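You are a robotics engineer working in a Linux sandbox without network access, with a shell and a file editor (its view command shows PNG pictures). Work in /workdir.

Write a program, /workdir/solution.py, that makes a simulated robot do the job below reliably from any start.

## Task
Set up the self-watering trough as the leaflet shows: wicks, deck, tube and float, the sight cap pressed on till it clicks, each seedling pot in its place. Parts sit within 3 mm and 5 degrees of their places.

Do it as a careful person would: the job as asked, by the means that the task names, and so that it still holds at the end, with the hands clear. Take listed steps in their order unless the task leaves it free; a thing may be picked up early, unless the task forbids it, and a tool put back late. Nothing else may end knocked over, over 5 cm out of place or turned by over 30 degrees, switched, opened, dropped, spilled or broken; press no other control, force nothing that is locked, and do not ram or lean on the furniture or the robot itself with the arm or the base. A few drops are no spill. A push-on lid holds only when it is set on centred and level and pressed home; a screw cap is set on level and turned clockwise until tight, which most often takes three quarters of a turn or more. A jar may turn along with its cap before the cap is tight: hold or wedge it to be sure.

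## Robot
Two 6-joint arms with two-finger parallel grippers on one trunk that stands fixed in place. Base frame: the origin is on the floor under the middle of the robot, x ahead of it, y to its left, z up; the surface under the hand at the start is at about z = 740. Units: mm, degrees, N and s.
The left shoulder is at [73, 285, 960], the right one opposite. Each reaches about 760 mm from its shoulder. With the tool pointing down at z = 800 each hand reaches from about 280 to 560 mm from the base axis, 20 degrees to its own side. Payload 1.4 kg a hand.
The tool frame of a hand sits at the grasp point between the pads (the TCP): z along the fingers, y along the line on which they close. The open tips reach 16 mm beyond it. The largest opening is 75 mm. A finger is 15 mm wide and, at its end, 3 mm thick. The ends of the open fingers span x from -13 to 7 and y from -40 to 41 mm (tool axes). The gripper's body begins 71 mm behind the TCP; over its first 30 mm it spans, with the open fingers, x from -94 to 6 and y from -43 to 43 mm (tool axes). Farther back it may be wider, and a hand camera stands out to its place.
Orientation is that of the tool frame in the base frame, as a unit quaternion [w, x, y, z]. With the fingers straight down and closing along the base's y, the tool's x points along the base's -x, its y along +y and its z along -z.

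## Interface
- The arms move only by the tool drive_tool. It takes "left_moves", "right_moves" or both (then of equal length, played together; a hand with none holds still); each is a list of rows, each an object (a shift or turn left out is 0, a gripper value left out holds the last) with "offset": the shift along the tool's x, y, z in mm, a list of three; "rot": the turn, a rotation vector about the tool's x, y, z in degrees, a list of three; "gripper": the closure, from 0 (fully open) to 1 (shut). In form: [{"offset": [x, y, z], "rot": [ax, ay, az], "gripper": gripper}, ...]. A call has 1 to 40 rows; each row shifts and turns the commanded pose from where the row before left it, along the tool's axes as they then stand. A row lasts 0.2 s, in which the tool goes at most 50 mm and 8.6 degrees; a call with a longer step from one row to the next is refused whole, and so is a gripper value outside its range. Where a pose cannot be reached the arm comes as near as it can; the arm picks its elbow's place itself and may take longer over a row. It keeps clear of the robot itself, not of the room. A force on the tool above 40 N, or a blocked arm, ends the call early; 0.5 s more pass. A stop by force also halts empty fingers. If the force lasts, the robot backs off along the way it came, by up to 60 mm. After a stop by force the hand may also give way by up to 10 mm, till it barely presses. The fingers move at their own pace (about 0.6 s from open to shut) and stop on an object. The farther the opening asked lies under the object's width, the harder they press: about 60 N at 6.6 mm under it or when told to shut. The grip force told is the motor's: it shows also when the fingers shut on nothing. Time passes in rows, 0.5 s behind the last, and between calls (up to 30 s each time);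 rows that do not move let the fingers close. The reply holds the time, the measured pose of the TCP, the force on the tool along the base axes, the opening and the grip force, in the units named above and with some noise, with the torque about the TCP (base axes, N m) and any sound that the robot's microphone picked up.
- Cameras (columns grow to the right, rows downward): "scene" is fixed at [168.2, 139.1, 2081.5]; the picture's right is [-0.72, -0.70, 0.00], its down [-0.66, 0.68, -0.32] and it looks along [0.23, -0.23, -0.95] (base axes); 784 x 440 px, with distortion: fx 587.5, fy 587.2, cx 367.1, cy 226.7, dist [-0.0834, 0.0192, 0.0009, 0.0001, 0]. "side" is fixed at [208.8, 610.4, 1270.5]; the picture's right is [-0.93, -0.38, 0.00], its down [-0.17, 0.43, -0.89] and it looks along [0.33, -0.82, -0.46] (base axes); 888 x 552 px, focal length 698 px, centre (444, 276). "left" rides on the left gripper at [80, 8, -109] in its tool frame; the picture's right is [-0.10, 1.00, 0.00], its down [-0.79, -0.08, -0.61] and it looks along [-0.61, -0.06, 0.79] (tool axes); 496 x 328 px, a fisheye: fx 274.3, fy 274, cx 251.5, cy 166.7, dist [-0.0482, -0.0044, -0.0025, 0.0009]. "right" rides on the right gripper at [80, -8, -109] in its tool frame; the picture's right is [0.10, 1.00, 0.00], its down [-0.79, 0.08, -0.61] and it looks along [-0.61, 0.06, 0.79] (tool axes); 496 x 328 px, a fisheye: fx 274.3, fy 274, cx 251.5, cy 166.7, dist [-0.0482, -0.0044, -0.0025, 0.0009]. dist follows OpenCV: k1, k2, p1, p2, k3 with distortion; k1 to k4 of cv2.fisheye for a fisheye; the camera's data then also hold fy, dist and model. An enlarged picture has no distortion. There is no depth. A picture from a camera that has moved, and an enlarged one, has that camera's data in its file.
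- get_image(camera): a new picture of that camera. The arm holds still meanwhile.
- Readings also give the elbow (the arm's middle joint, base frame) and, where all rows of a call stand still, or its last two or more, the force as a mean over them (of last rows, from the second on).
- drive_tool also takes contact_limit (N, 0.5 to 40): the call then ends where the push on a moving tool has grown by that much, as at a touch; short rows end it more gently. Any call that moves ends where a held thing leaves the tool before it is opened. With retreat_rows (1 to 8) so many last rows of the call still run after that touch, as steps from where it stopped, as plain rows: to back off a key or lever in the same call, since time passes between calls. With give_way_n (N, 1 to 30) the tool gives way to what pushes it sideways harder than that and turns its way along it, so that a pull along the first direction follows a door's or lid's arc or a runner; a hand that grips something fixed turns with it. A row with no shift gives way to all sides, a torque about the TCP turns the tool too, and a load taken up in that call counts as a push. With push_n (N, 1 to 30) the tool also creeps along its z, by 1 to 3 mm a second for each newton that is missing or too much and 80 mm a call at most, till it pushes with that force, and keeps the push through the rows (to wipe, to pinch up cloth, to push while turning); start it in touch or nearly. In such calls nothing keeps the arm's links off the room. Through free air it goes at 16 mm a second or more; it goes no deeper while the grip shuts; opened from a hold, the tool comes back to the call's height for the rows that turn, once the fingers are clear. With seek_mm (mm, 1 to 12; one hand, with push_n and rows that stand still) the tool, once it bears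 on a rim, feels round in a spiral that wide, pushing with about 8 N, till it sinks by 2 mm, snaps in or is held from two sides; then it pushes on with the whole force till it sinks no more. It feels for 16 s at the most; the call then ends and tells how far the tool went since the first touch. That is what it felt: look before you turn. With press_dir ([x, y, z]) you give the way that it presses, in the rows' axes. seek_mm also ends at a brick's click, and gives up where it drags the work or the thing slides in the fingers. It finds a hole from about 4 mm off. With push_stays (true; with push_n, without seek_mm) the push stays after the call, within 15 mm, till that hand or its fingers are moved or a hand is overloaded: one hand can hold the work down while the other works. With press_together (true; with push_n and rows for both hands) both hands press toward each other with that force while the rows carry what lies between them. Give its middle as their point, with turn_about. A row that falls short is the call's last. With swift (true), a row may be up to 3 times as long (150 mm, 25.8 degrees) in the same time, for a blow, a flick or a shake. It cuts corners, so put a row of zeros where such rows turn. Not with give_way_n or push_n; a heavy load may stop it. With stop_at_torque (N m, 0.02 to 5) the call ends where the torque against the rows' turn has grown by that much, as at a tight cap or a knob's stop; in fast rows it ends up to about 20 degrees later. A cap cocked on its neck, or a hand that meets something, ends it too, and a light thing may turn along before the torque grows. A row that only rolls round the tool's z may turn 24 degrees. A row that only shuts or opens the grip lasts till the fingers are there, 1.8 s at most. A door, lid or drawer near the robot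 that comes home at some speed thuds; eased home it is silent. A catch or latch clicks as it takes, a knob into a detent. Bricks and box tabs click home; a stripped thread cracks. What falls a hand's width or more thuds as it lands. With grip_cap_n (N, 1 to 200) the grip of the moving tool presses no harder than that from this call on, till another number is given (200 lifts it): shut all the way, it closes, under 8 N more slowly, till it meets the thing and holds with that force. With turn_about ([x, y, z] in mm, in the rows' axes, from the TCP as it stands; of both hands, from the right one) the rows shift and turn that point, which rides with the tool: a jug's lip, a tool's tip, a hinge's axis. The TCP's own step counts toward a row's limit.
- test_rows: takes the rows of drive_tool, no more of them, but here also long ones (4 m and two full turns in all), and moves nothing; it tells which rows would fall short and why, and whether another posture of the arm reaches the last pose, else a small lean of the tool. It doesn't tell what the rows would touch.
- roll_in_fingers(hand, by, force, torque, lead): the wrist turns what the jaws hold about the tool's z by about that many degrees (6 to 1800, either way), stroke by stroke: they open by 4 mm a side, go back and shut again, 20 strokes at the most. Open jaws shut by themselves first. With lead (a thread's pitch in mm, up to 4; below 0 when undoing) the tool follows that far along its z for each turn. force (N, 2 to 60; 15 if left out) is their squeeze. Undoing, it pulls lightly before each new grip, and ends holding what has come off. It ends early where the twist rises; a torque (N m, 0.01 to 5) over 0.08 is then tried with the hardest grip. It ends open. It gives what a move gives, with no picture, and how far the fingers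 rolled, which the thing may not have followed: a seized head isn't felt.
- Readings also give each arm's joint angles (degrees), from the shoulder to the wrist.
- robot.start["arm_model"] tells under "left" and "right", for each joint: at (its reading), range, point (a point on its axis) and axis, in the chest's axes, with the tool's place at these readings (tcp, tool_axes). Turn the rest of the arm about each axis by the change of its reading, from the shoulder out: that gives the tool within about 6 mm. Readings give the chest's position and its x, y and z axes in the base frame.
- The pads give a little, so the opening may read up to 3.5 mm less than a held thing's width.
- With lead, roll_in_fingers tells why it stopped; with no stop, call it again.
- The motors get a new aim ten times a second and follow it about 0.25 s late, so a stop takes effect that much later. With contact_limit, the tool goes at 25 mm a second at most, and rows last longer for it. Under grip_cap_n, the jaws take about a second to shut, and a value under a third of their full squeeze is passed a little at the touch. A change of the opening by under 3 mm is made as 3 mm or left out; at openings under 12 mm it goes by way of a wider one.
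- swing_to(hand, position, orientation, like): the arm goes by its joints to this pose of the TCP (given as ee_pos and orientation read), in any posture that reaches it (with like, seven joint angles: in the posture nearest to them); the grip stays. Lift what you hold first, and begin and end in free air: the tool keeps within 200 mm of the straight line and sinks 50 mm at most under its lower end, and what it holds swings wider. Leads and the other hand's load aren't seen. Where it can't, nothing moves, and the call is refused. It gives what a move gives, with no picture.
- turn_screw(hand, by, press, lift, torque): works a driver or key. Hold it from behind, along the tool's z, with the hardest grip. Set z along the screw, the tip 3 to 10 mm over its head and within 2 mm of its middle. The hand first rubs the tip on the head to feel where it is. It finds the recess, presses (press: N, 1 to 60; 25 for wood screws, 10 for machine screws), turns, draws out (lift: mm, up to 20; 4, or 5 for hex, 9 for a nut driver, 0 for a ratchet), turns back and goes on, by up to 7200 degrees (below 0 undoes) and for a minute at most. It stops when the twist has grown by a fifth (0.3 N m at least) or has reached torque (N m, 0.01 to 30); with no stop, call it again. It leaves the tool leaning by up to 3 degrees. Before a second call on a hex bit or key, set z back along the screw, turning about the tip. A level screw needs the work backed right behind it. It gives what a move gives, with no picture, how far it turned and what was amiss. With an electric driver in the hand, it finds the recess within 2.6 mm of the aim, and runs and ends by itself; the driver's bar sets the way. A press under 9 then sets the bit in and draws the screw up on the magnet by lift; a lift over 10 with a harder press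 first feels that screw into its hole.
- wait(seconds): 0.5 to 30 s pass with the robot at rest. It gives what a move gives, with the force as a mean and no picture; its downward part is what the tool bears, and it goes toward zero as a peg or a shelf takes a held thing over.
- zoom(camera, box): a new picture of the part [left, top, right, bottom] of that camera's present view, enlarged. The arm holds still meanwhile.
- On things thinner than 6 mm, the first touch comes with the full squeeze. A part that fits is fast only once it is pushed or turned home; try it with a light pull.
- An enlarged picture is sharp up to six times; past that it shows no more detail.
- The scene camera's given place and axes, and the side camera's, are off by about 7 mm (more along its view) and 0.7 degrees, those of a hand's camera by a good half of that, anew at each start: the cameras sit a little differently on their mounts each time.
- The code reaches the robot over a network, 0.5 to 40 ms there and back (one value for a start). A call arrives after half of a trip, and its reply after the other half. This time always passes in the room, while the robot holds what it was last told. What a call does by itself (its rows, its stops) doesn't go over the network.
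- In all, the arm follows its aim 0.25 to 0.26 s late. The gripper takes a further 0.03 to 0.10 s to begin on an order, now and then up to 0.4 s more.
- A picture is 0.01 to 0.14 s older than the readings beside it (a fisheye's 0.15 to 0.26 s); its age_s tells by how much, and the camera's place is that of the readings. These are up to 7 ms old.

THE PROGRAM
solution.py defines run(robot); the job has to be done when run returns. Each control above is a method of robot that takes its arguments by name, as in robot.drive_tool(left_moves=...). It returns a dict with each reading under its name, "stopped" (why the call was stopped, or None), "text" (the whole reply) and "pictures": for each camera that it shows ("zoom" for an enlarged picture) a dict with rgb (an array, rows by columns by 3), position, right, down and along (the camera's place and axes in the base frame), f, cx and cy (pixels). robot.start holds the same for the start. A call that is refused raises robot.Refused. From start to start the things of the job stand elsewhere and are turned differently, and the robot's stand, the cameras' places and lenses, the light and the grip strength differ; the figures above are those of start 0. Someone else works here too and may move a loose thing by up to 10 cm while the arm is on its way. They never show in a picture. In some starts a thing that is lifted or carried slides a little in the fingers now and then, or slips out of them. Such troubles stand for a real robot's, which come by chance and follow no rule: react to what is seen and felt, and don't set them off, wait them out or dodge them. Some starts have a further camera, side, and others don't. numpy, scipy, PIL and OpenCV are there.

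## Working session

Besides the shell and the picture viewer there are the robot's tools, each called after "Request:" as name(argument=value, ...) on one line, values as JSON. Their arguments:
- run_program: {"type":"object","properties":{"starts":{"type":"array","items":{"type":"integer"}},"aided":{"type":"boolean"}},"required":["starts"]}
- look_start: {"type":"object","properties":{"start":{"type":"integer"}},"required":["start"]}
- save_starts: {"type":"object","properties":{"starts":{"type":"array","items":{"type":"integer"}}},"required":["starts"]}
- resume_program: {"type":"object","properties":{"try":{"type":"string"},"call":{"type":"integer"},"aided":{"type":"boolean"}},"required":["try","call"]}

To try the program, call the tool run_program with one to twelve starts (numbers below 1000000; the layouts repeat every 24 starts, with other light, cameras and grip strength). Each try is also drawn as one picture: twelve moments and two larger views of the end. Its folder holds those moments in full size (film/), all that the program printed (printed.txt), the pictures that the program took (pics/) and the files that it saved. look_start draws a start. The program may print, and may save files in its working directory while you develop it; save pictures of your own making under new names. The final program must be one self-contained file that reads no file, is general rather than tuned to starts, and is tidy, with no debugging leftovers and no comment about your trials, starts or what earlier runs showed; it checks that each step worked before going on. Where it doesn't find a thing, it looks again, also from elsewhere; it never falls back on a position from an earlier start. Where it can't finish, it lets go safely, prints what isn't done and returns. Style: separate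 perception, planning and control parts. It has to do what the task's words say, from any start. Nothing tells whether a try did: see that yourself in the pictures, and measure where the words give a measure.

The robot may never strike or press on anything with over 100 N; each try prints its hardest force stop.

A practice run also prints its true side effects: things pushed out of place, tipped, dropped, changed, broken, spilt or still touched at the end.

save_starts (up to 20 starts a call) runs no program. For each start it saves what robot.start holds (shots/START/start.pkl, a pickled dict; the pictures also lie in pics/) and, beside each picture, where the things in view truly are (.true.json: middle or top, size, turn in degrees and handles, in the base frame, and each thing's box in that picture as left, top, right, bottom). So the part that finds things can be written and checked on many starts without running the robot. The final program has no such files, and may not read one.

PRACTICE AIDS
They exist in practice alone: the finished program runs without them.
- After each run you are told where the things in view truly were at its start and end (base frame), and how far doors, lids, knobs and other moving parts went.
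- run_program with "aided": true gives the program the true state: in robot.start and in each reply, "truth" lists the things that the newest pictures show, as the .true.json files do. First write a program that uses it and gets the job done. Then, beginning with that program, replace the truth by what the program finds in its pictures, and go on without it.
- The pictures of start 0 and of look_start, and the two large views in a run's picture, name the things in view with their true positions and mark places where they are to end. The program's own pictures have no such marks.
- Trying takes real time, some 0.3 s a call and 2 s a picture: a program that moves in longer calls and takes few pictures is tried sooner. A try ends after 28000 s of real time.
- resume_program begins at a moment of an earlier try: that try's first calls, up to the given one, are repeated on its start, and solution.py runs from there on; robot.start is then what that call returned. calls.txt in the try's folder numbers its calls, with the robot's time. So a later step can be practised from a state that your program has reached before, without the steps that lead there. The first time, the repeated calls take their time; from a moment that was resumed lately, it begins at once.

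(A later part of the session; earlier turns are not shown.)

```bash
cd /workdir; sed -n 426,540p runs/031_start48/out.txt | cut -c1-210 | grep -v "settle\|^  m"; echo; sed -n 490,530p runs/031_start48/out.txt | cut -c1-200 | grep "^  m" | tail -22
```

```text
CHECKPOINT 321 advance
survey [c322 1139s] 
   survey c326 -> None []
approach [c326 1182s] sight cap right az 7 tilt 14 at [ 424. -448.  764.] -> az -30 tilt 15 at [ 319. -450.  765.] stop
take [c328 1215s] sight cap right az 7 tilt 13 at [ 424. -448.  765.] w 26.5 play 7.0
   take c336 -> None gap 25.9 slip [-1.23  0.   -0.84  0.    0.25  0.09]
CHECKPOINT 336 advance
set_down [c337 1242s] az -30 tilt 15 at [ 320. -451.  794.] gap 25.9
release [c342 1251s] F [0.8 0.3 1.7]
CHECKPOINT 344 advance
approach [c344 1254s] sight cap right az -30 tilt -30 at [ 326. -454.  764.] -> az 20 tilt 60 at [ 538. -125.  843.] seat
take [c346 1259s] sight cap right az -30 tilt -32 at [ 326. -454.  763.] w 26.5 play 7.0
   take c352 -> None gap 25.9 slip [-1.27  0.    0.57  0.    0.17  0.15]
CHECKPOINT 352 advance
insert [c353 1281s] az 19 tilt 60 at [ 540. -126.  875.] drop 0 gap 25.9
   look_in c358 -> None rel [-1.74 -0.78 30.11] off 1.84 lean 0.1
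   lower c359 -> True to 20 w0 rel [ 1.27  0.29 22.39] off 1.34 lean 0.3 F [-0.2  0.5  0.7]
   look_in c362 -> None rel [ 0.8  -0.79 12.71] off 1.11 lean 15.4
   look_in c366 -> None rel [ 3.37  1.04 15.42] off 3.55 lean 15.0
   bear c368 -> None load [-0.66 -0.23 -0.  ] miss [5.02 1.65 6.98] turn [-0.02 -1.37  0.06] F [1.4 1.3 2.5]
   bear c369 -> None load [-0.28 -0.1  -3.  ] miss [2.72 0.76 4.52] turn [-0.11 -0.74  0.23] F [0.3 0.2 4.1]
   look_in c370 -> None rel [1.06 0.13 6.94] off 1.08 lean 0.6
   look_in c373 -> None rel [ 2.23  1.08 13.81] off 2.50 lean 15.7
   look_in c376 -> None rel [ 3.62  1.62 14.51] off 3.99 lean 15.1
   bear c378 -> None load [-0.66 -0.23 -0.  ] miss [ 0.91 -0.71 -0.07] turn [ 0.15 -0.2   0.08] F [1.9 0.4 0.2]
   bear c379 -> None load [-0.28 -0.1  -3.  ] miss [-0.78 -0.7  -2.4 ] turn [0.1  0.24 0.31] F [1.1 0.9 3.2]
   look_in c380 -> None rel [-2.23 -1.42  0.06] off 2.65 lean 0.3
   bear c381 -> None load [0. 0. 0.] miss [ 1.55 -0.58  1.11] turn [-0.06 -0.51  0.03] F [ 0.1  0.  -1. ]
   look_in c382 -> None rel [ 0.95 -0.92  1.61] off 1.32 lean 0.6
   bear c383 -> None load [0. 0. 0.] miss [1.42 0.19 3.55] turn [-0.11 -0.54 -0.07] F [ 0.9 -0.2 -1.6]
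   look_in c384 -> None rel [ 0.9  -0.25  5.44] off 0.93 lean 0.5
   bear c385 -> None load [0. 0. 0.] miss [-0.23 -0.68 -0.41] turn [ 0.   -0.17  0.14] F [ 0.5 -0.3 -0.1]
   look_in c386 -> None rel [-0.78 -0.94  5.41] off 1.20 lean 0.2
   STOP 387 stopped in row 18 (right hand): the arm was blocked; the commanded pose is now the measured one
   TEXT 387 ['stopped in row 18 (right hand): the arm was blocked; the commanded pose is now the measured one']
   bear c387 -> None load [0. 0. 0.] miss [-5.19 -2.63 -5.73] turn [-0.37 -0.66  0.25] F [-10.9  -3.7  11.4]
   look_in c388 -> None rel [-3.04 -0.87 -0.1 ] off 3.16 lean 1.4
   STOP 389 stopped in row 18 (right hand): the arm was blocked; the commanded pose is now the measured one
   TEXT 389 ['stopped in row 18 (right hand): the arm was blocked; the commanded pose is now the measured one']
   bear c389 -> None load [0. 0. 0.] miss [-2.6   4.37 -1.29] turn [-0.77  0.2   0.14] F [-10.4  -2.6   9.6]
   look_in c390 -> None rel [-3.17  3.59 -0.68] off 4.79 lean 0.6
!! The sight cap is pressed home, but no click was heard.
release [c390 1463s] F [-10.4  -2.6   9.6]
   sits c395 -> True sight cap rel [ 0.08 -1.03 -0.15] off 1.03 lean 1.5
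CHECKPOINT 395 advance
approach [c395 1475s] yellow pot right az -20 tilt 15 at [ 532. -464.  792.] -> az -50 tilt 15 at [ 565. -257.  818.] seat

  m140 c373 sight cap/held True n97 found 0.95 score 0.76 sur 0 d [ 0.16  0.03 -0.01] lean 0.2 at [ 550. -121.  824.]
  m141 c376 deck/seated True n33 found 1.00 score 0.84 sur 1 d [ 0.32 -0.46  0.42] lean 0.1 at [ 562. -220.  791.]
  m142 c376 tube/seated True n41 found 0.93 score 0.65 sur 0 d [ 0.09  0.02 -0.13] lean 0.0 at [ 548. -122.  748.]
  m143 c376 sight cap/held True n97 found 0.94 score 0.76 sur 0 d [ 0.16  0.06 -0.02] lean 0.2 at [ 551. -120.  824.]
  m- c380 deck/seated None
  m- c380 tube/seated None
  m144 c380 sight cap/held True n91 found 1.00 score 0.79 sur 1 d [0.26 0.1  0.03] lean 0.4 at [ 545. -123.  810.]
  m- c382 deck/seated None
  m- c382 tube/seated None
  m145 c382 sight cap/held True n72 found 0.97 score 0.81 sur 0 d [0.23 0.04 0.05] lean 0.4 at [ 549. -123.  812.]
  m- c384 deck/seated None
  m- c384 tube/seated None
  m146 c384 sight cap/held True n70 found 1.00 score 0.83 sur 0 d [0.17 0.05 0.06] lean 0.3 at [ 549. -122.  815.]
  m- c386 deck/seated None
  m- c386 tube/seated None
  m147 c386 sight cap/held True n78 found 1.00 score 0.79 sur 8 d [1.19 0.42 0.17] lean 2.0 at [ 547. -123.  815.]
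  m- c388 deck/seated None
  m- c388 tube/seated None
  m148 c388 sight cap/held True n93 found 1.00 score 0.74 sur 20 d [1.88 0.65 0.24] lean 2.9 at [ 545. -123.  810.]
  m- c390 deck/seated None
  m- c390 tube/seated None
  m149 c390 sight cap/held True n81 found 0.91 score 0.75 sur 4 d [-0.54 -0.14  0.42] lean 0.8 at [ 544. -118.  809.]
```

```bash
cd /workdir; sed -n 508,606p runs/031_start50/out.txt | cut -c1-210 | grep -v "settle\|^  m"; echo; sed -n 230,305p runs/031_start51/out.txt | cut -c1-200 | grep -v settle
```

```text
CHECKPOINT 415 advance
survey [c416 1389s] 
   survey c420 -> None []
approach [c420 1424s] sight cap right az 10 tilt 14 at [ 509. -232.  764.] -> az -30 tilt 15 at [ 367. -400.  765.] stop
take [c423 1461s] sight cap right az 10 tilt 13 at [ 508. -232.  764.] w 26.5 play 7.0
   take c429 -> None gap 26.4 slip [-0.97 -0.    0.72 -0.   -0.04  0.11]
CHECKPOINT 429 advance
set_down [c430 1484s] az -30 tilt 15 at [ 366. -400.  793.] gap 26.4
release [c435 1494s] F [-0.3  0.1  1.6]
CHECKPOINT 437 advance
approach [c437 1498s] sight cap right az -30 tilt -30 at [ 374. -404.  764.] -> az 20 tilt 60 at [623. -81. 843.] seat
take [c439 1504s] sight cap right az -29 tilt -27 at [ 371. -406.  765.] w 26.5 play 7.0
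   take c449 -> None gap 25.9 slip [-0.56 -0.   -1.8  -0.    0.25 -0.14]
CHECKPOINT 449 advance
insert [c450 1532s] az 20 tilt 65 at [622. -82. 879.] drop 0 gap 25.9
   look_in c454 -> None rel [-0.59 -0.7  27.17] off 0.79 lean 0.5
   lower c455 -> True to 20 w0 rel [ 0.08  0.61 18.43] off 0.70 lean 0.2 F [-1.1  0.1 -0.9]
   look_in c459 -> None rel [ 3.42 -0.3  12.16] off 3.44 lean 15.1
   look_in c463 -> None rel [ 3.21  0.16 12.43] off 3.21 lean 14.9
   bear c465 -> None load [-0.66 -0.24 -0.  ] miss [-2.33 -0.2  -1.86] turn [-0.01  0.74  0.03] F [-0.1  1.1 -0.6]
   bear c466 -> None load [-0.28 -0.1  -3.  ] miss [ 0.7   0.93 -1.9 ] turn [-0.34  0.51  0.12] F [-0.7 -0.4  4.6]
   look_in c467 -> None rel [ 0.66 -0.16 -1.03] off 0.68 lean 0.5
   bear c468 -> None load [0. 0. 0.] miss [0.27 0.56 3.48] turn [-0.05 -0.14 -0.19] F [-1.3  0.  -1.1]
   look_in c469 -> None rel [1.24 0.32 1.44] off 1.28 lean 0.2
   bear c470 -> None load [0. 0. 0.] miss [0.98 0.94 1.51] turn [-0.1   0.1   0.02] F [-0.9 -0.2 -0.9]
   look_in c471 -> None rel [1.46 0.78 1.7 ] off 1.66 lean 0.1
   STOP 472 stopped in row 17 (right hand): the arm was blocked; the commanded pose is now the measured one
   TEXT 472 ['stopped in row 17 (right hand): the arm was blocked; the commanded pose is now the measured one']
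   bear c472 -> None load [0. 0. 0.] miss [ 1.45  4.86 -1.41] turn [-0.71 -1.66  0.02] F [-9.2 -3.1  7.8]
   look_in c473 -> None rel [ 2.38  4.23 -0.7 ] off 4.85 lean 1.7
   STOP 474 stopped in row 16 (right hand): the arm was blocked; the commanded pose is now the measured one
   TEXT 474 ['stopped in row 16 (right hand): the arm was blocked; the commanded pose is now the measured one']
   bear c474 -> None load [0. 0. 0.] miss [-10.79   3.6    0.2 ] turn [-1.25 -0.63  0.08] F [-16.3  -4.8  12.9]
   look_in c475 -> None rel [-6.03  5.03 -0.4 ] off 7.85 lean 3.7
   STOP 476 stopped in row 18 (right hand): the arm was blocked; the commanded pose is now the measured one
   TEXT 476 ['stopped in row 18 (right hand): the arm was blocked; the commanded pose is now the measured one']
   bear c476 -> None load [0. 0. 0.] miss [-7.09  9.63  0.36] turn [-2.04  0.16  1.05] F [-11.7  -4.2  10. ]
   look_in c477 -> None rel [-5.01  9.34  1.27] off 10.60 lean 7.1
!! The sight cap is pressed home, but no click was heard.
release [c477 1660s] F [-11.7  -4.2  10. ]

!! Looking again: the tube slipped out of the fingers
CHECKPOINT 171 advance
survey [c172 510s] 
   survey c176 -> None []
approach [c176 534s] tube left az -1 tilt -15 at [273. -18. 761.] -> az -30 tilt -15 at [310.  84. 762.] stop
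  m76 c178 tube/loose False n88 found 0.30 score 0.13 sur 0 d [ 0.77 -1.71 -1.12] lean 1.3 at [256. -18. 752.]
  m77 c178 parts block/loose True n49 found 0.98 score 0.55 sur 2 d [-4.38  0.9  -1.19] lean 0.4 at [ 333. -105.  740.]
sight [c178 554s] tube
  m78 c180 parts block/loose True n75 found 0.97 score 0.52 sur 6 d [ 1.59  0.64 -4.74] lean 0.1 at [ 334. -106.  740.]
  m79 c180 tube/loose True n109 found 0.56 score 0.37 sur 7 d [-3.51  0.32  3.09] lean 3.6 at [253. -18. 753.]
take [c180 568s] tube left az -1 tilt -18 at [271. -18. 766.] w 24 play 7.0
  m80 c182 tube/loose True n114 found 0.59 score 0.44 sur 36 d [-2.89  0.13  2.26] lean 4.4 at [251. -17. 754.]
  m81 c182 parts block/loose True n46 found 1.00 score 0.57 sur 1 d [-2.83  0.3  -1.34] lean 0.4 at [ 334. -106.  740.]
  m82 c184 tube/loose True n103 found 0.61 score 0.42 sur 55 d [-1.54 10.68 -1.52] lean 3.1 at [251.  -7. 754.]
  m83 c189 tube/loose True n64 found 0.48 score 0.33 sur 19 d [-6.16  1.39  0.82] lean 2.9 at [248.  -7. 755.]
!! Looking again: the fingers didn't close well on the tube
CHECKPOINT 193 advance
survey [c194 597s] 
   survey c198 -> None ['tube']
  m84 c200 parts block/loose True n77 found 1.00 score 0.53 sur 10 d [ 1.66  5.02 -6.97] lean 0.9 at [ 335. -107.  739.]
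   search c200 -> False tube round [282.83  -8.18 740.  ] at [282.83  -8.18 761.63] axis [ 0.98 -0.03  0.19]
  m85 c203 parts block/loose True n81 found 0.99 score 0.54 sur 4 d [ 1.22  0.29 -3.58] lean 0.1 at [ 336. -108.  739.]
   search c203 -> True tube round [282.83  -8.18 740.  ] at [ 270.78 -108.76  755.15] axis [0.97 0.11 0.21]
approach [c203 671s] tube right az 2 tilt -7 at [ 291. -105.  769.] -> az -20 tilt 70 at [ 532. -305.  812.] seat
  m86 c206 tube/loose True n75 found 0.67 score 0.45 sur 54 d [ 15.61 -14.59 -16.78] lean 8.6 at [ 252. -124.  747.]
  m87 c206 parts block/loose True n80 found 0.97 score 0.56 sur 5 d [-0.92  2.21  2.59] lean 0.4 at [ 336. -106.  739.]
  m- c206 float/loose None
approach [c206 702s] tube left az -170 tilt 10 at [ 270. -129.  768.] -> az -30 tilt -0 at [336.  65. 762.] stop
  m88 c210 float/loose True n133 found 0.97 score 0.69 sur 4 d [-3.82  0.89  3.7 ] lean 0.3 at [ 338. -149.  746.]
  m89 c210 tube/loose False n118 found 0.14 score 0.09 sur 25 d [-5.99  9.77 27.59] lean 1.7 at [ 253. -125.  746.]
  m90 c210 parts block/loose True n56 found 1.00 score 0.56 sur 3 d [-2.02 -0.47  1.86] lean 0.2 at [ 335. -107.  740.]
sight [c210 726s] tube
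  m91 c212 float/loose True n140 found 0.96 score 0.70 sur 3 d [ 0.57 -1.54  2.55] lean 0.3 at [ 339. -149.  746.]
  m92 c212 parts block/loose True n83 found 1.00 score 0.55 sur 4 d [-0.5   1.41  1.93] lean 0.2 at [ 334. -106.  740.]
  m93 c212 tube/loose True n95 found 0.57 score 0.42 sur 8 d [ 0.35 -1.78 -2.73] lean 2.0 at [ 253. -126.  743.]
take [c212 744s] tube left az -170 tilt 8 at [ 269. -131.  763.] w 24 play 6.714285714285714
  m94 c214 float/loose True n115 found 0.94 score 0.66 sur 1 d [-1.31 -0.1   1.65] lean 0.2 at [ 338. -149.  745.]
  m95 c214 tube/loose False n65 found 0.18 score 0.13 sur 140 d [10.78  9.25 -1.27] lean 11.7 at [ 253. -126.  743.]
  m96 c214 parts block/loose True n54 found 1.00 score 0.56 sur 2 d [-0.98 -1.41 -0.96] lean 0.2 at [ 334. -107.  740.]
  m97 c216 tube/loose False n55 found 0.18 score 0.12 sur 12 d [-3.72  9.54 -1.38] lean 1.8 at [ 253. -127.  743.]
!! Looking again: the tube isn't where it was
CHECKPOINT 216 advance
survey [c218 774s] 
   survey c222 -> None []
approach [c222 789s] tube left az -170 tilt 8 at [ 269. -131.  763.] -> az -30 tilt -0 at [342.  65. 762.] stop
  m98 c225 float/loose True n116 found 0.94 score 0.66 sur 0 d [-0.5   0.04  1.08] lean 0.2 at [ 339. -148.  745.]
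  m99 c225 tube/loose False n66 found 0.15 score 0.13 sur 83 d [11.07  8.25 -1.02] lean 12.7 at [ 253. -127.  743.]
  m100 c225 parts block/loose True n52 found 1.00 score 0.56 sur 1 d [-0.32 -0.37 -0.96] lean 0.2 at [ 334. -107.  740.]
sight [c225 811s] tube
  m101 c227 float/loose True n139 found 0.96 score 0.70 sur 1 d [ 2.03 -0.57  1.09] lean 0.3 at [ 339. -149.  746.]
  m102 c227 parts block/loose True n78 found 0.99 score 0.54 sur 4 d [0.33 2.03 1.55] lean 0.1 at [ 334. -106.  740.]
  m103 c227 tube/loose True n89 found 0.63 score 0.45 sur 2 d [ 0.21 -1.2  -1.52] lean 0.9 at [ 253. -127.  742.]
take [c227 828s] tube left az -170 tilt 7 at [ 269. -132.  761.] w 24 play 6.714285714285714
  m104 c229 float/loose True n117 found 0.96 score 0.66 sur 0 d [-1.05 -0.52  0.41] lean 0.0 at [ 339. -149.  745.]
  m105 c229 parts block/loose True n55 found 1.00 score 0.57 sur 1 d [-0.81 -1.11 -0.61] lean 0.1 at [ 334. -107.  740.]
  m106 c229 tube/loose False n50 found 0.02 score 0.04 sur 2 d [ 1.38 -0.34 -0.58] lean 0.5 at [ 253. -127.  742.]
  m107 c231 tube/loose False n42 found 0.12 score 0.10 sur 13 d [-5.75  8.28 -2.57] lean 1.2 at [ 253. -127.  742.]
!! Looking again: the tube isn't where it was
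CHECKPOINT 231 advance
survey [c233 861s] 
```

```bash
cd /workdir; for d in runs/02[45789]_* runs/031*; do python3 - "$d" <<'EOF'
import sys,re
d=sys.argv[1]; L=open(d+'/out.txt').read().split('\n')
idx=[i for i,l in enumerate(L) if l.startswith('take') and 'sight cap' in l]
if not idx: sys.exit()
i=idx[-1]; out=[]; 
for l in L[i:]:
    if l.startswith('insert'): out.append(l.split('] ',1)[1])
    if 'bear' in l and 'load [0. 0. 0.]' in l: out.append('P')
    if 'TEXT' in l: out.append('SNAP' if 'snap' in l or 'click' in l else 'BLOCK' if 'blocked' in l else l)
    if l.startswith('release'): break
print(d[5:],len(idx),L[i].split('] ',1)[1][10:50],'|',*out)
EOF
done
```

```text
024_start10 2 right az -90 tilt -37 at [ 523. -310.  7 | az 29 tilt 56 at [557. -22. 878.] drop 0 gap 26.5 SNAP P
024_start11 1 right az 4 tilt -22 at [ 423. -443.  764 |    TEXT 239 ['right hand out of reach, approached as far as the arm can: row 1 (row 1: joint 4 at its end (1 is at the shoulder); short by 3.0 mm and 1.0 degrees)']    TEXT 244 ['right hand out of reach, approached as far as the arm can: row 8 (row 8: joint 4 at its end (1 is at the shoulder); short by 18.0 mm and 0.0 degrees)']    TEXT 245 ['right hand out of reach, approached as far as the arm can: row 1 (row 1: joint 4 at its end (1 is at the shoulder); short by 9.0 mm and 0.0 degrees)'] az 19 tilt 72 at [557. -74. 881.] drop 0 gap 26.4 SNAP P
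024_start2 2 left az 29 tilt -38 at [377.  81. 763.]  | az -29 tilt 55 at [621. -75. 883.] drop 0 gap 25.8 SNAP P
024_start7 2 right az 58 tilt -27 at [ 448. -292.  76 | az 10 tilt 65 at [ 596. -241.  878.] drop 0 gap 25.8 SNAP P
024_start8 1 right az 85 tilt -23 at [ 425. -224.  76 | az 11 tilt 70 at [ 654. -178.  877.] drop 0 gap 26.5 SNAP P
024_start9 2 left az -31 tilt -38 at [349. 273. 761.] | az -40 tilt 55 at [495. -79. 881.] drop 0 gap 25.8 SNAP P
025_start1 1 right az -17 tilt -38 at [ 307. -439.  7 | az 0 tilt 54 at [ 525. -292.  879.] drop 0 gap 26.5 SNAP P
025_start12 2 left az 1 tilt -35 at [287. 174. 763.] w | az -49 tilt 56 at [ 482. -225.  886.] drop 0 gap 25.8 SNAP P
025_start4 1 right az 118 tilt -28 at [454. -94. 764. | az -0 tilt 65 at [ 547. -167.  878.] drop 0 gap 25.8 SNAP P
027_start14 2 right az 61 tilt -32 at [ 411. -542.  76 | az 19 tilt 60 at [ 581. -235.  877.] drop 0 gap 25.8 SNAP P
027_start15 2 right az -30 tilt -22 at [ 442. -303.  7 | az 11 tilt 69 at [ 547. -242.  873.] drop 0 gap 25.9 SNAP P
027_start16 1 right az 123 tilt -28 at [ 405. -172.  7 | az 29 tilt 65 at [ 522. -250.  880.] drop 0 gap 26.7 SNAP P
027_start18 2 right az -29 tilt -26 at [388. -59. 764. | az -10 tilt 65 at [ 619. -432.  880.] drop 0 gap 26.4 SNAP P
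027_start19 1 left az 65 tilt -26 at [386. -30. 763.]  | az -32 tilt 66 at [662.  -9. 880.] drop 0 gap 26.5 SNAP P
027_start20 1 right az 105 tilt -37 at [ 365. -155.  7 | az 0 tilt 55 at [ 655. -249.  879.] drop 0 gap 26.6 SNAP P
028_start21 3 right az -92 tilt -32 at [ 443. -358.  7 | az -11 tilt 60 at [ 578. -234.  878.] drop 0 gap 25.7 SNAP P
029_start17 1 right az -56 tilt -23 at [362.  26. 763. | az 8 tilt 70 at [ 574. -208.  874.] drop 0 gap 26.4 SNAP P
029_start22 2 right az 89 tilt -37 at [ 279. -117.  76 | az -10 tilt 55 at [ 486. -338.  880.] drop 0 gap 26.0 SNAP P
029_start23 1 right az -35 tilt -22 at [ 358. -142.  7 | az 20 tilt 69 at [559. -70. 875.] drop 0 gap 26.5 SNAP P
029_start24 2 right az -30 tilt -33 at [ 325. -430.  7 | az 20 tilt 60 at [ 537. -116.  878.] drop 0 gap 26.0 SNAP P
029_start27 2 right az 90 tilt -32 at [ 399. -117.  76 | az -19 tilt 60 at [ 528. -298.  879.] drop 0 gap 25.8 SNAP P
029_start29 1 right az 134 tilt -27 at [374. -25. 764. | az 30 tilt 64 at [477.  13. 878.] drop 0 gap 26.0 SNAP P
029_start30 2 left az -90 tilt -32 at [450. 143. 763.] | az -0 tilt 60 at [632. 340. 876.] drop 0 gap 26.2 SNAP P
029_start34 2 right az -90 tilt -37 at [ 548. -234.  7 | az 30 tilt 55 at [562. -17. 880.] drop 0 gap 26.6 SNAP P
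031_start48 3 right az -30 tilt -32 at [ 326. -454.  7 | az 19 tilt 60 at [ 540. -126.  875.] drop 0 gap 25.9 P P P BLOCK P BLOCK P
031_start50 3 right az -29 tilt -27 at [ 371. -406.  7 | az 20 tilt 65 at [622. -82. 879.] drop 0 gap 25.9 P P BLOCK P BLOCK P BLOCK P
```

```bash
cd /workdir; sed -n 236,415p runs/031_start48/out.txt | cut -c1-180 | grep -v "settle\|^  m\|look_in\|CHECK\|^left\|^right\|^chest\|bear\|lower"; echo; sed -n 227,497p runs/031_start50/out.txt | cut -c1-180 | grep -v "settle\|^  m\|look_in\|CHECK\|^left\|^right\|^chest\|bear\|lower\|survey"; ls shots | head -3; python3 - <<'EOF'
import json,glob
f=sorted(glob.glob('/workdir/shots/0/pics/*scene*.true.json')+glob.glob('/workdir/shots/0/*.true.json'))[0]
d=json.load(open(f)); 
for t in (d if isinstance(d,list) else d.get('things',d)):
    if 'tube' in str(t) or 'cap' in str(t) or 'wick' in str(t): print(t)
EOF
```

```text
   take c188 -> None gap 23.1 slip [  0.14  -0.     1.15  -0.01   0.07 -10.17]
!! DROP tube row 4 of 14 call 189
!!   from [ 457.65 -244.66  851.15]
   SHORT 191 inger_gap: 0.0
!! Looking again: the tube slipped out of the fingers
survey [c192 607s] 
   survey c196 -> None []
approach [c196 661s] tube right az 12 tilt -0 at [ 421. -300.  762.] -> az -0 tilt -0 at [339.  75. 762.] stop
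take [c198 695s] tube right az 12 tilt 0 at [ 420. -300.  762.] w 24 play 7.0
   take c204 -> None gap 22.7 slip [-0.71  0.    0.27  0.   -0.17 -0.24]
set_down [c205 721s] az 0 tilt -0 at [339.  74. 789.] gap 22.7
release [c209 729s] F [-0.5 -0.6  1.6]
approach [c211 733s] tube left az -0 tilt -20 at [342.  75. 761.] -> az -50 tilt 70 at [ 540. -110.  811.] seat
sight [c211 733s] tube
   find_fingers c214 -> True left
take [c217 763s] tube left az -1 tilt -22 at [344.  74. 760.] w 24 play 7.0
   take c230 -> None gap 22.8 slip [-0.12 -0.    0.68  0.   -0.18 -0.07]
insert [c231 800s] az -49 tilt 69 at [ 544. -117.  868.] drop 4 gap 22.8
release [c251 869s] F [-0.7  0.7  0.3]
   sits c255 -> True tube rel [ 0.15  0.5  -0.91] off 0.52 lean 0.4
approach [c255 879s] float right az 20 tilt 22 at [ 352. -220.  829.] -> az 20 tilt 22 at [ 546. -123.  843.] seat
take [c259 893s] float right az 20 tilt 22 at [ 353. -220.  829.] w 13 play 7.0
   take c268 -> None gap 12.0 slip [-2.52  0.   -1.32  0.15  0.21 69.9 ]
!! DROP float row 2 of 17 call 269
!!   from [ 355.87 -221.05  820.47]
   SHORT 271 inger_gap: 0.2
!! Looking again: the float slipped out of the fingers
survey [c272 920s] 
   survey c276 -> None ['float']
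   search c278 -> True float round [ 394.08 -205.59  740.  ] at [ 350.98 -254.31  762.43] axis [-0.12 -0.99  0.02]
approach [c278 983s] float right az -97 tilt -19 at [ 347. -289.  775.] -> az 21 tilt 70 at [ 540. -126.  837.] seat
take [c280 1019s] float right az -97 tilt -21 at [ 345. -290.  775.] w 13 play 7.0
   take c291 -> None gap 12.2 slip [ 3.29 -0.    0.62 -0.   -0.09  0.15]
insert [c292 1054s] az 21 tilt 70 at [ 537. -129.  908.] drop 10 gap 12.2
release [c304 1082s] F [-2.2 -0.2  1.6]
   sits c308 -> True float rel [-0.54  1.18 -0.12] off 1.30 lean 1.2
approach [c308 1097s] sight cap right az 7 tilt 14 at [ 427. -448.  764.] -> az -30 tilt 15 at [ 319. -450.  765.] stop
take [c310 1113s] sight cap right az 7 tilt 13 at [ 427. -449.  764.] w 26.5 play 7.0
   take c318 -> None gap 25.9 slip [-1.12  0.   -0.01  0.   -0.29 -0.08]

!! DROP tube row 10 of 22 call 196
!!   from [ 562.82 -291.43  870.09]
   SHORT 198 inger_gap: 0.0
!! Looking again: the tube slipped out of the fingers
approach [c203 538s] tube right az 20 tilt 40 at [ 542. -299.  806.] -> az 40 tilt 40 at [626. -83. 819.] seat
sight [c205 545s] tube
!! Looking again: the tube isn't where it was
approach [c214 583s] tube right az -9 tilt 50 at [ 607. -705.  759.] -> az 60 tilt 50 at [373. 161. 758.] stop
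sight [c216 597s] tube
!! Looking again: the tube isn't where it was
approach [c225 637s] tube right az -7 tilt 50 at [ 610. -697.  759.] -> az 60 tilt 50 at [373. 161. 758.] stop
sight [c228 654s] tube
!! Looking again: the tube isn't where it was
approach [c237 684s] tube right az 4 tilt 50 at [ 609. -697.  761.] -> az 60 tilt 50 at [373. 161. 758.] stop
sight [c240 698s] tube
!! Looking again: the tube isn't where it was
   search c251 -> False tube round [ 596.86 -696.47  740.  ] at [ 596.86 -696.47  752.61] axis [-0.93  0.37 -0.  ]
   search c253 -> False tube round [ 596.86 -696.47  740.  ] at [ 596.86 -696.47  752.61] axis [-0.93  0.37 -0.  ]
   search c255 -> False tube round [ 610. -640.  740.] at [ 596.86 -696.47  752.61] axis [-0.93  0.37 -0.  ]
   search c257 -> False tube round [ 610. -640.  740.] at [ 596.86 -696.47  752.61] axis [-0.93  0.37 -0.  ]
   search c259 -> False tube round [ 470. -640.  740.] at [ 596.86 -696.47  752.61] axis [-0.93  0.37 -0.  ]
   search c261 -> False tube round [ 470. -640.  740.] at [ 596.86 -696.47  752.61] axis [-0.93  0.37 -0.  ]
   search c263 -> True tube round [ 750. -640.  740.] at [ 783.82 -731.36  764.69] axis [-0.38 -0.9   0.22]
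sight [c263 858s] tube
sight [c265 883s] parts block
sight [c267 905s] blue pot
!! Looking again: there is no way to bring the tube to its place
approach [c274 957s] blue pot right az 20 tilt 22 at [ 495. -105.  792.] -> az 50 tilt 22 at [415.  72. 792.] stop
take [c276 987s] blue pot right az 20 tilt 22 at [ 495. -104.  792.] w 50 play 7.0
   take c283 -> None gap 49.0 slip [ -0.55  -0.     0.26  -0.03   0.15 -20.11]
set_down [c284 1011s] az 50 tilt 22 at [416.  69. 817.] gap 49.0
release [c290 1020s] F [-0.9 -1.6  0.8]
approach [c292 1029s] tube right az 136 tilt -21 at [ 509. -143.  760.] -> az 19 tilt 70 at [624. -80. 812.] seat
take [c294 1043s] tube right az 137 tilt -20 at [ 508. -143.  761.] w 24 play 7.0
   take c305 -> None gap 22.8 slip [ 1.51 -0.   -0.27  0.    0.05  0.5 ]
insert [c307 1073s] az 20 tilt 69 at [620. -79. 868.] drop 4 gap 22.8
release [c325 1112s] F [-0.9 -0.4  0.7]
   sits c329 -> True tube rel [-0.7   0.16 -0.91] off 0.72 lean 0.6
approach [c329 1121s] float right az 30 tilt 40 at [ 353. -136.  827.] -> az 20 tilt 41 at [624. -79. 842.] seat
take [c331 1127s] float right az 30 tilt 40 at [ 353. -136.  829.] w 13 play 7.0
   take c342 -> None gap 12.0 slip [-0.95 -0.   -0.69  0.06  0.16 39.48]
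!! DROP float row 8 of 19 call 343
!!   from [462.88 -97.45 882.69]
   TEXT 344 ['heard: thud']
   SHORT 345 finger_gap: 0.0
!! Looking again: the float slipped out of the fingers
approach [c350 1187s] float right az 33 tilt -15 at [ 399. -138.  759.] -> az 90 tilt -15 at [ 367. -329.  760.] stop
take [c352 1215s] float right az 45 tilt 2 at [ 399. -145.  757.] w 13 play 6.714285714285714
   take c364 -> None gap 12.5 slip [  -3.13   -0.      2.42   -0.3     0.   -179.84]
set_down [c365 1249s] az 90 tilt 0 at [ 368. -330.  792.] gap 12.5
release [c369 1255s] F [0.3 0.5 0.1]
approach [c371 1258s] float right az -90 tilt -20 at [ 367. -335.  762.] -> az 20 tilt 71 at [621. -80. 838.] seat
take [c373 1270s] float right az -90 tilt -22 at [ 366. -335.  759.] w 13 play 7.0
   take c384 -> None gap 12.5 slip [ 2.33  0.   -0.68 -0.    0.09 -0.05]
insert [c385 1303s] az 20 tilt 70 at [618. -79. 906.] drop 10 gap 12.5
release [c396 1331s] F [0.1 0.8 0.4]
   sits c400 -> True float rel [ 0.31 -0.72 -0.12] off 0.79 lean 0.3
approach [c400 1345s] sight cap right az 10 tilt 12 at [ 509. -230.  765.] -> az 30 tilt 15 at [ 367. -250.  765.] stop
take [c402 1359s] sight cap right az 10 tilt 12 at [ 507. -231.  765.] w 26.5 play 7.0
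   take c412 -> None gap 26.4 slip [-0.54 -0.    0.08 -0.    0.16 -0.03]
0
1
10
{'name': 'clay wick', 'centre': [480.0, -399.0, 758.0], 'size': [14.0, 14.0, 36.0], 'yaw': 22.0, 'tilt': 0, 'foot_top_z': [740.0, 776.0], 'box': [428, 168, 435, 178]}
{'name': 'clay wick', 'centre': [291.0, -140.0, 758.0], 'size': [14.0, 14.0, 36.0], 'yaw': -75.0, 'tilt': 0, 'foot_top_z': [740.0, 776.0], 'box': [413, 296, 420, 304]}
{'name': 'clay wick', 'centre': [305.0, -390.0, 758.0], 'size': [14.0, 14.0, 36.0], 'yaw': 104.0, 'tilt': 0, 'foot_top_z': [740.0, 776.0], 'box': [479, 218, 487, 227]}
{'name': 'level tube', 'centre': [456.0, -248.0, 775.0], 'size': [24.0, 24.0, 70.0], 'yaw': -76.0, 'tilt': 0, 'foot_top_z': [740.0, 810.0], 'box': [391, 209, 402, 229]}
{'name': 'sight cap', 'centre': [434.0, -324.0, 755.0], 'size': [30.0, 30.0, 50.0], 'yaw': -20.0, 'tilt': 92, 'foot_top_z': [738.0, 771.0], 'box': [416, 196, 435, 219]}
```

```bash
cd /workdir; ls runs/031_start48 | grep -v "^ck" ; ls runs/031_start48/pics | tail -5; ls runs/031_start48/film; ls runs/031_start48 | grep "^ck" | tr '\n' ' '; cat dev/vm.py | head -40
```

```text
calls.txt
drive.pkl
film
film.png
meas.pkl
out.txt
pics
printed.txt
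solution.py
zooms.txt
532_zoom.png
538_zoom.json
538_zoom.png
540_zoom.json
540_zoom.png
00_0s.png
01_55s.png
02_78s.png
03_111s.png
04_148s.png
05_187s.png
06_286s.png
07_385s.png
08_483s.png
09_602s.png
10_764s.png
11_938s.png
ck10 ck103 ck109 ck125 ck134 ck143 ck155 ck165 ck17 ck177 ck188 ck191 ck204 ck211 ck230 ck255 ck268 ck271 ck291 ck30 ck308 ck318 ck321 ck33 ck336 ck344 ck352 ck395 ck409 ck412 ck429 ck442 ck456 ck46 ck469 ck481 ck494 ck58 ck64 ck75 ck90 from lib import *
def stream(p):
    f=open(p,'rb'); L=[]
    while True:
        try: L.append(pickle.load(f))
        except EOFError: return L
KINDS={k.name:k for k in (TROUGH,LEAFLET,BLOCK,WICK,DECK,TUBE,FLOAT,CAP,*POTS.values())}
def rundir(r): return sorted(glob.glob(f'/workdir/runs/{r}*'))[0]
def getview(run,call):
    d=rundir(run); calls=[int(l.split()[0]) for l in open(d+'/calls.txt') if 'zoom' in l]; files=sorted(glob.glob(d+'/pics/*_zoom.png'),key=lambda f:int(os.path.basename(f).split('_')[0]))
    if os.path.exists(d+'/zooms.txt'): calls=[int(x) for x in open(d+'/zooms.txt')]
    p=files[calls.index(call)-len(calls)][:-4]; j=json.load(open(p+'.json')); j['rgb']=cv2.imread(p+'.png')[:,:,::-1].copy(); return View(j)
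def scr(m): return [(hand_shape(round(m['gap']*2)/2) if n=='hand' else KINDS[n].screen,p,g) for n,p,g in m['screens']]
def meas(run): return stream(rundir(run)+'/meas.pkl')
if __name__=='__main__':
    run=sys.argv[1]; M=meas(run); ims=[]
    for c in sys.argv[2:]:
        raw=c.endswith('r'); c=int(c.rstrip('r')); v=getview(run,c); im=draw(v,[],gain=1.4)
        for m in M:
            if m['call']==c and not raw:
                for T,col in((m['T'],(255,120,0)),(m['fit'],(0,255,0))):
                    if T is not None:
                        for p in Samples(v,KINDS[m['kind']].shape,T,scr(m)).pixels: cv2.circle(im,tuple(np.round(p*16).astype(int)),18,col,-1,cv2.LINE_AA,4)
        cv2.putText(im,str(c),(5,18),0,0.6,(0,255,255),2); ims.append(im)
    grid(ims,min(3,len(ims)))
```

```bash
cd /workdir; cat > solution.py <<'EOF'
def run(robot):
    r=robot.get_image(camera="scene")
    seen={t['name']:t for t in r.get('truth',[])}
    r=robot.get_image(camera="right")
    seen.update({t['name']:t for t in r.get('truth',[])})
    for n,t in seen.items():
        if any(k in n for k in ('tube','cap','float','wick')): print({k:v for k,v in t.items() if k!='box'})
EOF
```

```text
(no output)
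```

Request:
resume_program(try="031_start48", call=308, aided=true)

```text
start 48: the program ran to its end; ended at 621 s after 2 calls; force stops 0; side effects: none; picture: runs/032_start48/film.png
truly, at the start (base frame, mm): watering trough middle [565.0, -209.0, 771.0], turned 99.0 degrees; clay wick middle [480.0, -399.0, 758.0], turned 22.0 degrees; clay wick middle [291.0, -140.0, 758.0], turned -75.0 degrees; clay wick middle [305.0, -390.0, 758.0], turned 104.0 degrees; pot deck middle [433.0, 70.0, 754.0], turned -140.0 degrees; level tube middle [456.0, -248.0, 775.0], turned -76.0 degrees; level float middle [358.0, -213.0, 789.0], turned -90.0 degrees; pink seedling pot middle [286.0, -218.0, 787.0], turned -53.0 degrees; yellow seedling pot middle [540.0, -454.0, 787.0], turned -31.0 degrees; blue seedling pot middle [455.0, -121.0, 787.0], turned -169.0 degrees; sight cap middle [434.0, -324.0, 755.0], turned -20.0 degrees; parts block middle [358.0, -170.0, 748.0], turned -90.0 degrees; address label middle [463.0, 340.0, 815.0], turned -90.0 degrees
truly, at the end (base frame, mm): watering trough middle [565.0, -209.0, 771.0], turned 99.0 degrees; clay wick middle [571.0, -249.0, 766.0], turned 107.0 degrees; clay wick middle [580.0, -306.0, 766.0], turned -124.0 degrees; clay wick middle [558.0, -169.0, 766.0], turned 155.0 degrees; pot deck middle [565.0, -210.0, 804.0], turned 99.0 degrees; level tube middle [549.0, -112.0, 783.0], turned -91.0 degrees; level float middle [548.0, -113.0, 792.0], turned 55.0 degrees; pink seedling pot middle [293.0, -247.0, 787.0], turned -53.0 degrees; yellow seedling pot middle [540.0, -454.0, 787.0], turned -31.0 degrees; blue seedling pot middle [455.0, -121.0, 787.0], turned -169.0 degrees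; sight cap middle [432.0, -440.0, 755.0], turned -82.0 degrees; trough leaflet middle [790.0, -146.0, 873.0], turned -99.0 degrees; parts block middle [358.0, -170.0, 748.0], turned -90.0 degrees; plant carton back bottom flap middle [332.0, 570.0, 751.0], turned to 0.0 degrees (shut 90.0, open 0.0); plant carton right bottom flap middle [336.0, 535.0, 744.0], turned to -0.0 degrees (shut 90.0, open 0.0); plant carton front bottom flap middle [332.0, 720.0, 742.0], turned to 0.0 degrees (shut 90.0, open 0.0)
truly, parts that move: plant carton back bottom flap turns from 90 (shut) to 0 (open) degrees: 0 at the start, 0 to 0 on the way, 0 at the end; plant carton right bottom flap turns from 90 (shut) to 0 (open) degrees: -0 at the start, -0 to -0 on the way, -0 at the end; plant carton front bottom flap turns from 90 (shut) to 0 (open) degrees: 0 at the start, 0 to 0 on the way, 0 at the end; plant carton left bottom flap turns from 90 (shut) to 0 (open) degrees: 0 at the start, 0 to 0 on the way, 0 at the end
{'name': 'clay wick', 'centre': [558.0, -169.0, 766.0], 'size': [14.0, 14.0, 36.0], 'yaw': 155.0, 'tilt': 0, 'foot_top_z': [748.0, 784.0]}
{'name': 'level tube', 'centre': [549.0, -112.0, 783.0], 'size': [24.0, 24.0, 70.0], 'yaw': -91.0, 'tilt': 180, 'foot_top_z': [748.0, 818.0]}
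{'name': 'level float', 'centre': [548.0, -113.0, 792.0], 'size': [16.0, 16.0, 88.0], 'yaw': 55.0, 'tilt': 0, 'foot_top_z': [748.0, 836.0]}
{'name': 'sight cap', 'centre': [432.0, -440.0, 755.0], 'size': [30.0, 30.0, 50.0], 'yaw': -82.0, 'tilt': 92, 'foot_top_z': [738.0, 771.0]}
```

Request:
resume_program(try="031_start50", call=400, aided=true)

```text
start 50: the program ran to its end; ended at 831 s after 2 calls; force stops 0; side effects: none; picture: runs/033_start50/film.png
truly, at the start (base frame, mm): watering trough middle [622.0, -163.0, 771.0], turned 82.0 degrees; clay wick middle [383.0, -256.0, 758.0], turned -21.0 degrees; clay wick middle [524.0, 191.0, 758.0], turned -82.0 degrees; clay wick middle [465.0, -14.0, 758.0], turned -134.0 degrees; pot deck middle [559.0, 102.0, 754.0], turned -7.0 degrees; level tube middle [454.0, -383.0, 775.0], turned 130.0 degrees; level float middle [363.0, -127.0, 789.0], turned -110.0 degrees; pink seedling pot middle [458.0, -299.0, 787.0], turned 131.0 degrees; yellow seedling pot middle [613.0, -428.0, 787.0], turned 59.0 degrees; blue seedling pot middle [503.0, -97.0, 787.0], turned -47.0 degrees; sight cap middle [509.0, -186.0, 755.0], turned 5.0 degrees; parts block middle [378.0, -86.0, 748.0], turned -110.0 degrees; address label middle [513.0, 390.0, 815.0], turned -90.0 degrees; filter screen middle [488.0, -565.0, 757.0], turned -90.0 degrees
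truly, at the end (base frame, mm): watering trough middle [622.0, -163.0, 771.0], turned 82.0 degrees; clay wick middle [608.0, -260.0, 766.0], turned -32.0 degrees; clay wick middle [626.0, -124.0, 766.0], turned -153.0 degrees; clay wick middle [615.0, -202.0, 766.0], turned -165.0 degrees; pot deck middle [622.0, -163.0, 804.0], turned 82.0 degrees; level tube middle [635.0, -67.0, 783.0], turned -114.0 degrees; level float middle [635.0, -67.0, 792.0], turned 77.0 degrees; pink seedling pot middle [458.0, -299.0, 787.0], turned 131.0 degrees; yellow seedling pot middle [613.0, -428.0, 787.0], turned 59.0 degrees; blue seedling pot middle [420.0, 79.0, 787.0], turned -18.0 degrees; sight cap middle [515.0, -222.0, 755.0], turned -82.0 degrees; trough leaflet middle [850.0, -104.0, 873.0], turned -99.0 degrees; parts block middle [378.0, -86.0, 748.0], turned -110.0 degrees; plant carton back bottom flap middle [382.0, 620.0, 751.0], turned to 0.0 degrees (shut 90.0, open 0.0); plant carton right bottom flap middle [386.0, 585.0, 744.0], turned to -0.0 degrees (shut 90.0, open 0.0); stock orchid middle [899.0, 266.0, 858.0], turned -80.0 degrees
truly, parts that move: plant carton back bottom flap turns from 90 (shut) to 0 (open) degrees: 0 at the start, 0 to 0 on the way, 0 at the end; plant carton right bottom flap turns from 90 (shut) to 0 (open) degrees: -0 at the start, -0 to -0 on the way, -0 at the end; plant carton right wall turns from 90 (shut) to 0 (open) degrees: 2 at the start, 2 to 2 on the way, 2 at the end; plant carton right top flap turns from 90 (shut) to 0 (open) degrees: -0 at the start, -0 to -0 on the way, -0 at the end
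{'name': 'clay wick', 'centre': [615.0, -202.0, 766.0], 'size': [14.0, 14.0, 36.0], 'yaw': -165.0, 'tilt': 0, 'foot_top_z': [748.0, 784.0]}
{'name': 'level tube', 'centre': [635.0, -67.0, 783.0], 'size': [24.0, 24.0, 70.0], 'yaw': -114.0, 'tilt': 180, 'foot_top_z': [748.0, 818.0]}
{'name': 'level float', 'centre': [635.0, -67.0, 792.0], 'size': [16.0, 16.0, 88.0], 'yaw': 77.0, 'tilt': 0, 'foot_top_z': [748.0, 836.0]}
{'name': 'sight cap', 'centre': [515.0, -222.0, 755.0], 'size': [30.0, 30.0, 50.0], 'yaw': -82.0, 'tilt': 92, 'foot_top_z': [732.0, 777.0]}
```

```bash
cd /workdir/dev; grep "tube" ../runs/031_start48/out.txt | grep "^  m" | sed -n 1,22p | cut -c1-120; python3 vm.py 031_start48 198r 200r 202r 217r 219r 255r
```

```text
  m2 c17 tube/loose True n111 found 0.76 score 0.52 sur 5 d [-0.99 -1.53 -0.8 ] lean 0.9 at [ 454. -251.  740.]
  m64 c180 tube/loose True n117 found 0.96 score 0.65 sur 1 d [-1.24  0.38  0.22] lean 0.2 at [ 452. -252.  740.]
  m68 c182 tube/loose True n119 found 0.97 score 0.63 sur 0 d [-1.08 -0.49 -0.48] lean 0.2 at [ 452. -251.  740.]
  m69 c186 tube/loose True n119 found 0.97 score 0.64 sur 0 d [-0.79  0.   -0.5 ] lean 0.1 at [ 452. -251.  740.]
  m70 c198 tube/loose True n116 found 0.94 score 0.62 sur 0 d [-2.09  0.15 -0.31] lean 0.5 at [ 366. -312.  752.]
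  m73 c200 tube/loose True n117 found 0.93 score 0.63 sur 0 d [-0.99 -0.31  0.12] lean 0.4 at [ 366. -311.  752.]
  m74 c202 tube/loose True n119 found 0.92 score 0.67 sur 1 d [-0.74 -0.77 -0.14] lean 0.3 at [ 366. -311.  752.]
  m75 c206 tube/held True n94 found 0.96 score 0.73 sur 1 d [ 0.02 -0.54 -0.53] lean 0.5 at [284.  73. 780.]
  m77 c217 tube/loose True n87 found 0.80 score 0.48 sur 2 d [1.24 2.52 2.09] lean 2.7 at [285.  76. 752.]
  m78 c219 tube/loose True n87 found 0.62 score 0.31 sur 6 d [ 0.46 -1.72  4.97] lean 1.6 at [287.  75. 753.]
  m79 c221 tube/loose True n87 found 0.80 score 0.49 sur 7 d [-1.48 -2.97  1.71] lean 1.2 at [287.  74. 753.]
  m80 c227 tube/loose True n85 found 0.55 score 0.28 sur 5 d [-1.7  -2.56 -1.37] lean 0.9 at [286.  74. 753.]
  m81 c232 tube/held True n61 found 0.93 score 0.75 sur 9 d [-1.55  1.49  1.39] lean 0.9 at [ 549. -123.  811.]
  m84 c236 tube/held True n61 found 0.93 score 0.74 sur 1 d [ 0.19 -0.28 -0.07] lean 0.7 at [ 550. -119.  800.]
  m86 c240 tube/held True n61 found 0.98 score 0.75 sur 0 d [ 0.1  -0.16 -0.03] lean 0.4 at [ 549. -121.  800.]
  m87 c244 tube/held True n30 found 1.00 score 0.86 sur 0 d [-0.19  0.25  0.06] lean 0.6 at [ 548. -119.  775.]
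  m88 c248 tube/held True n24 found 1.00 score 0.90 sur 0 d [-0.22  0.28 -0.06] lean 0.5 at [ 551. -123.  762.]
  m89 c250 tube/held True n24 found 1.00 score 0.90 sur 0 d [-0.23  0.28 -0.05] lean 0.5 at [ 552. -124.  758.]
  m91 c255 tube/seated True n74 found 1.00 score 0.76 sur 4 d [ 0.86 -0.15 -1.55] lean 0.5 at [ 550. -122.  748.]
  m108 c298 tube/seated True n17 found 0.94 score 0.71 sur 1 d [0.99 1.74 1.39] lean 0.7 at [ 547. -123.  748.]
  m- c302 tube/seated None
  m112 c308 tube/seated True n49 found 0.94 score 0.72 sur 1 d [-0.01 -0.05 -0.33] lean 0.3 at [ 547. -123.  748.]
```

```bash
cd /workdir/dev; python3 vm.py 031_start48 182r 198r 200r 202r 217r 255r
```

```text
(no output)
```

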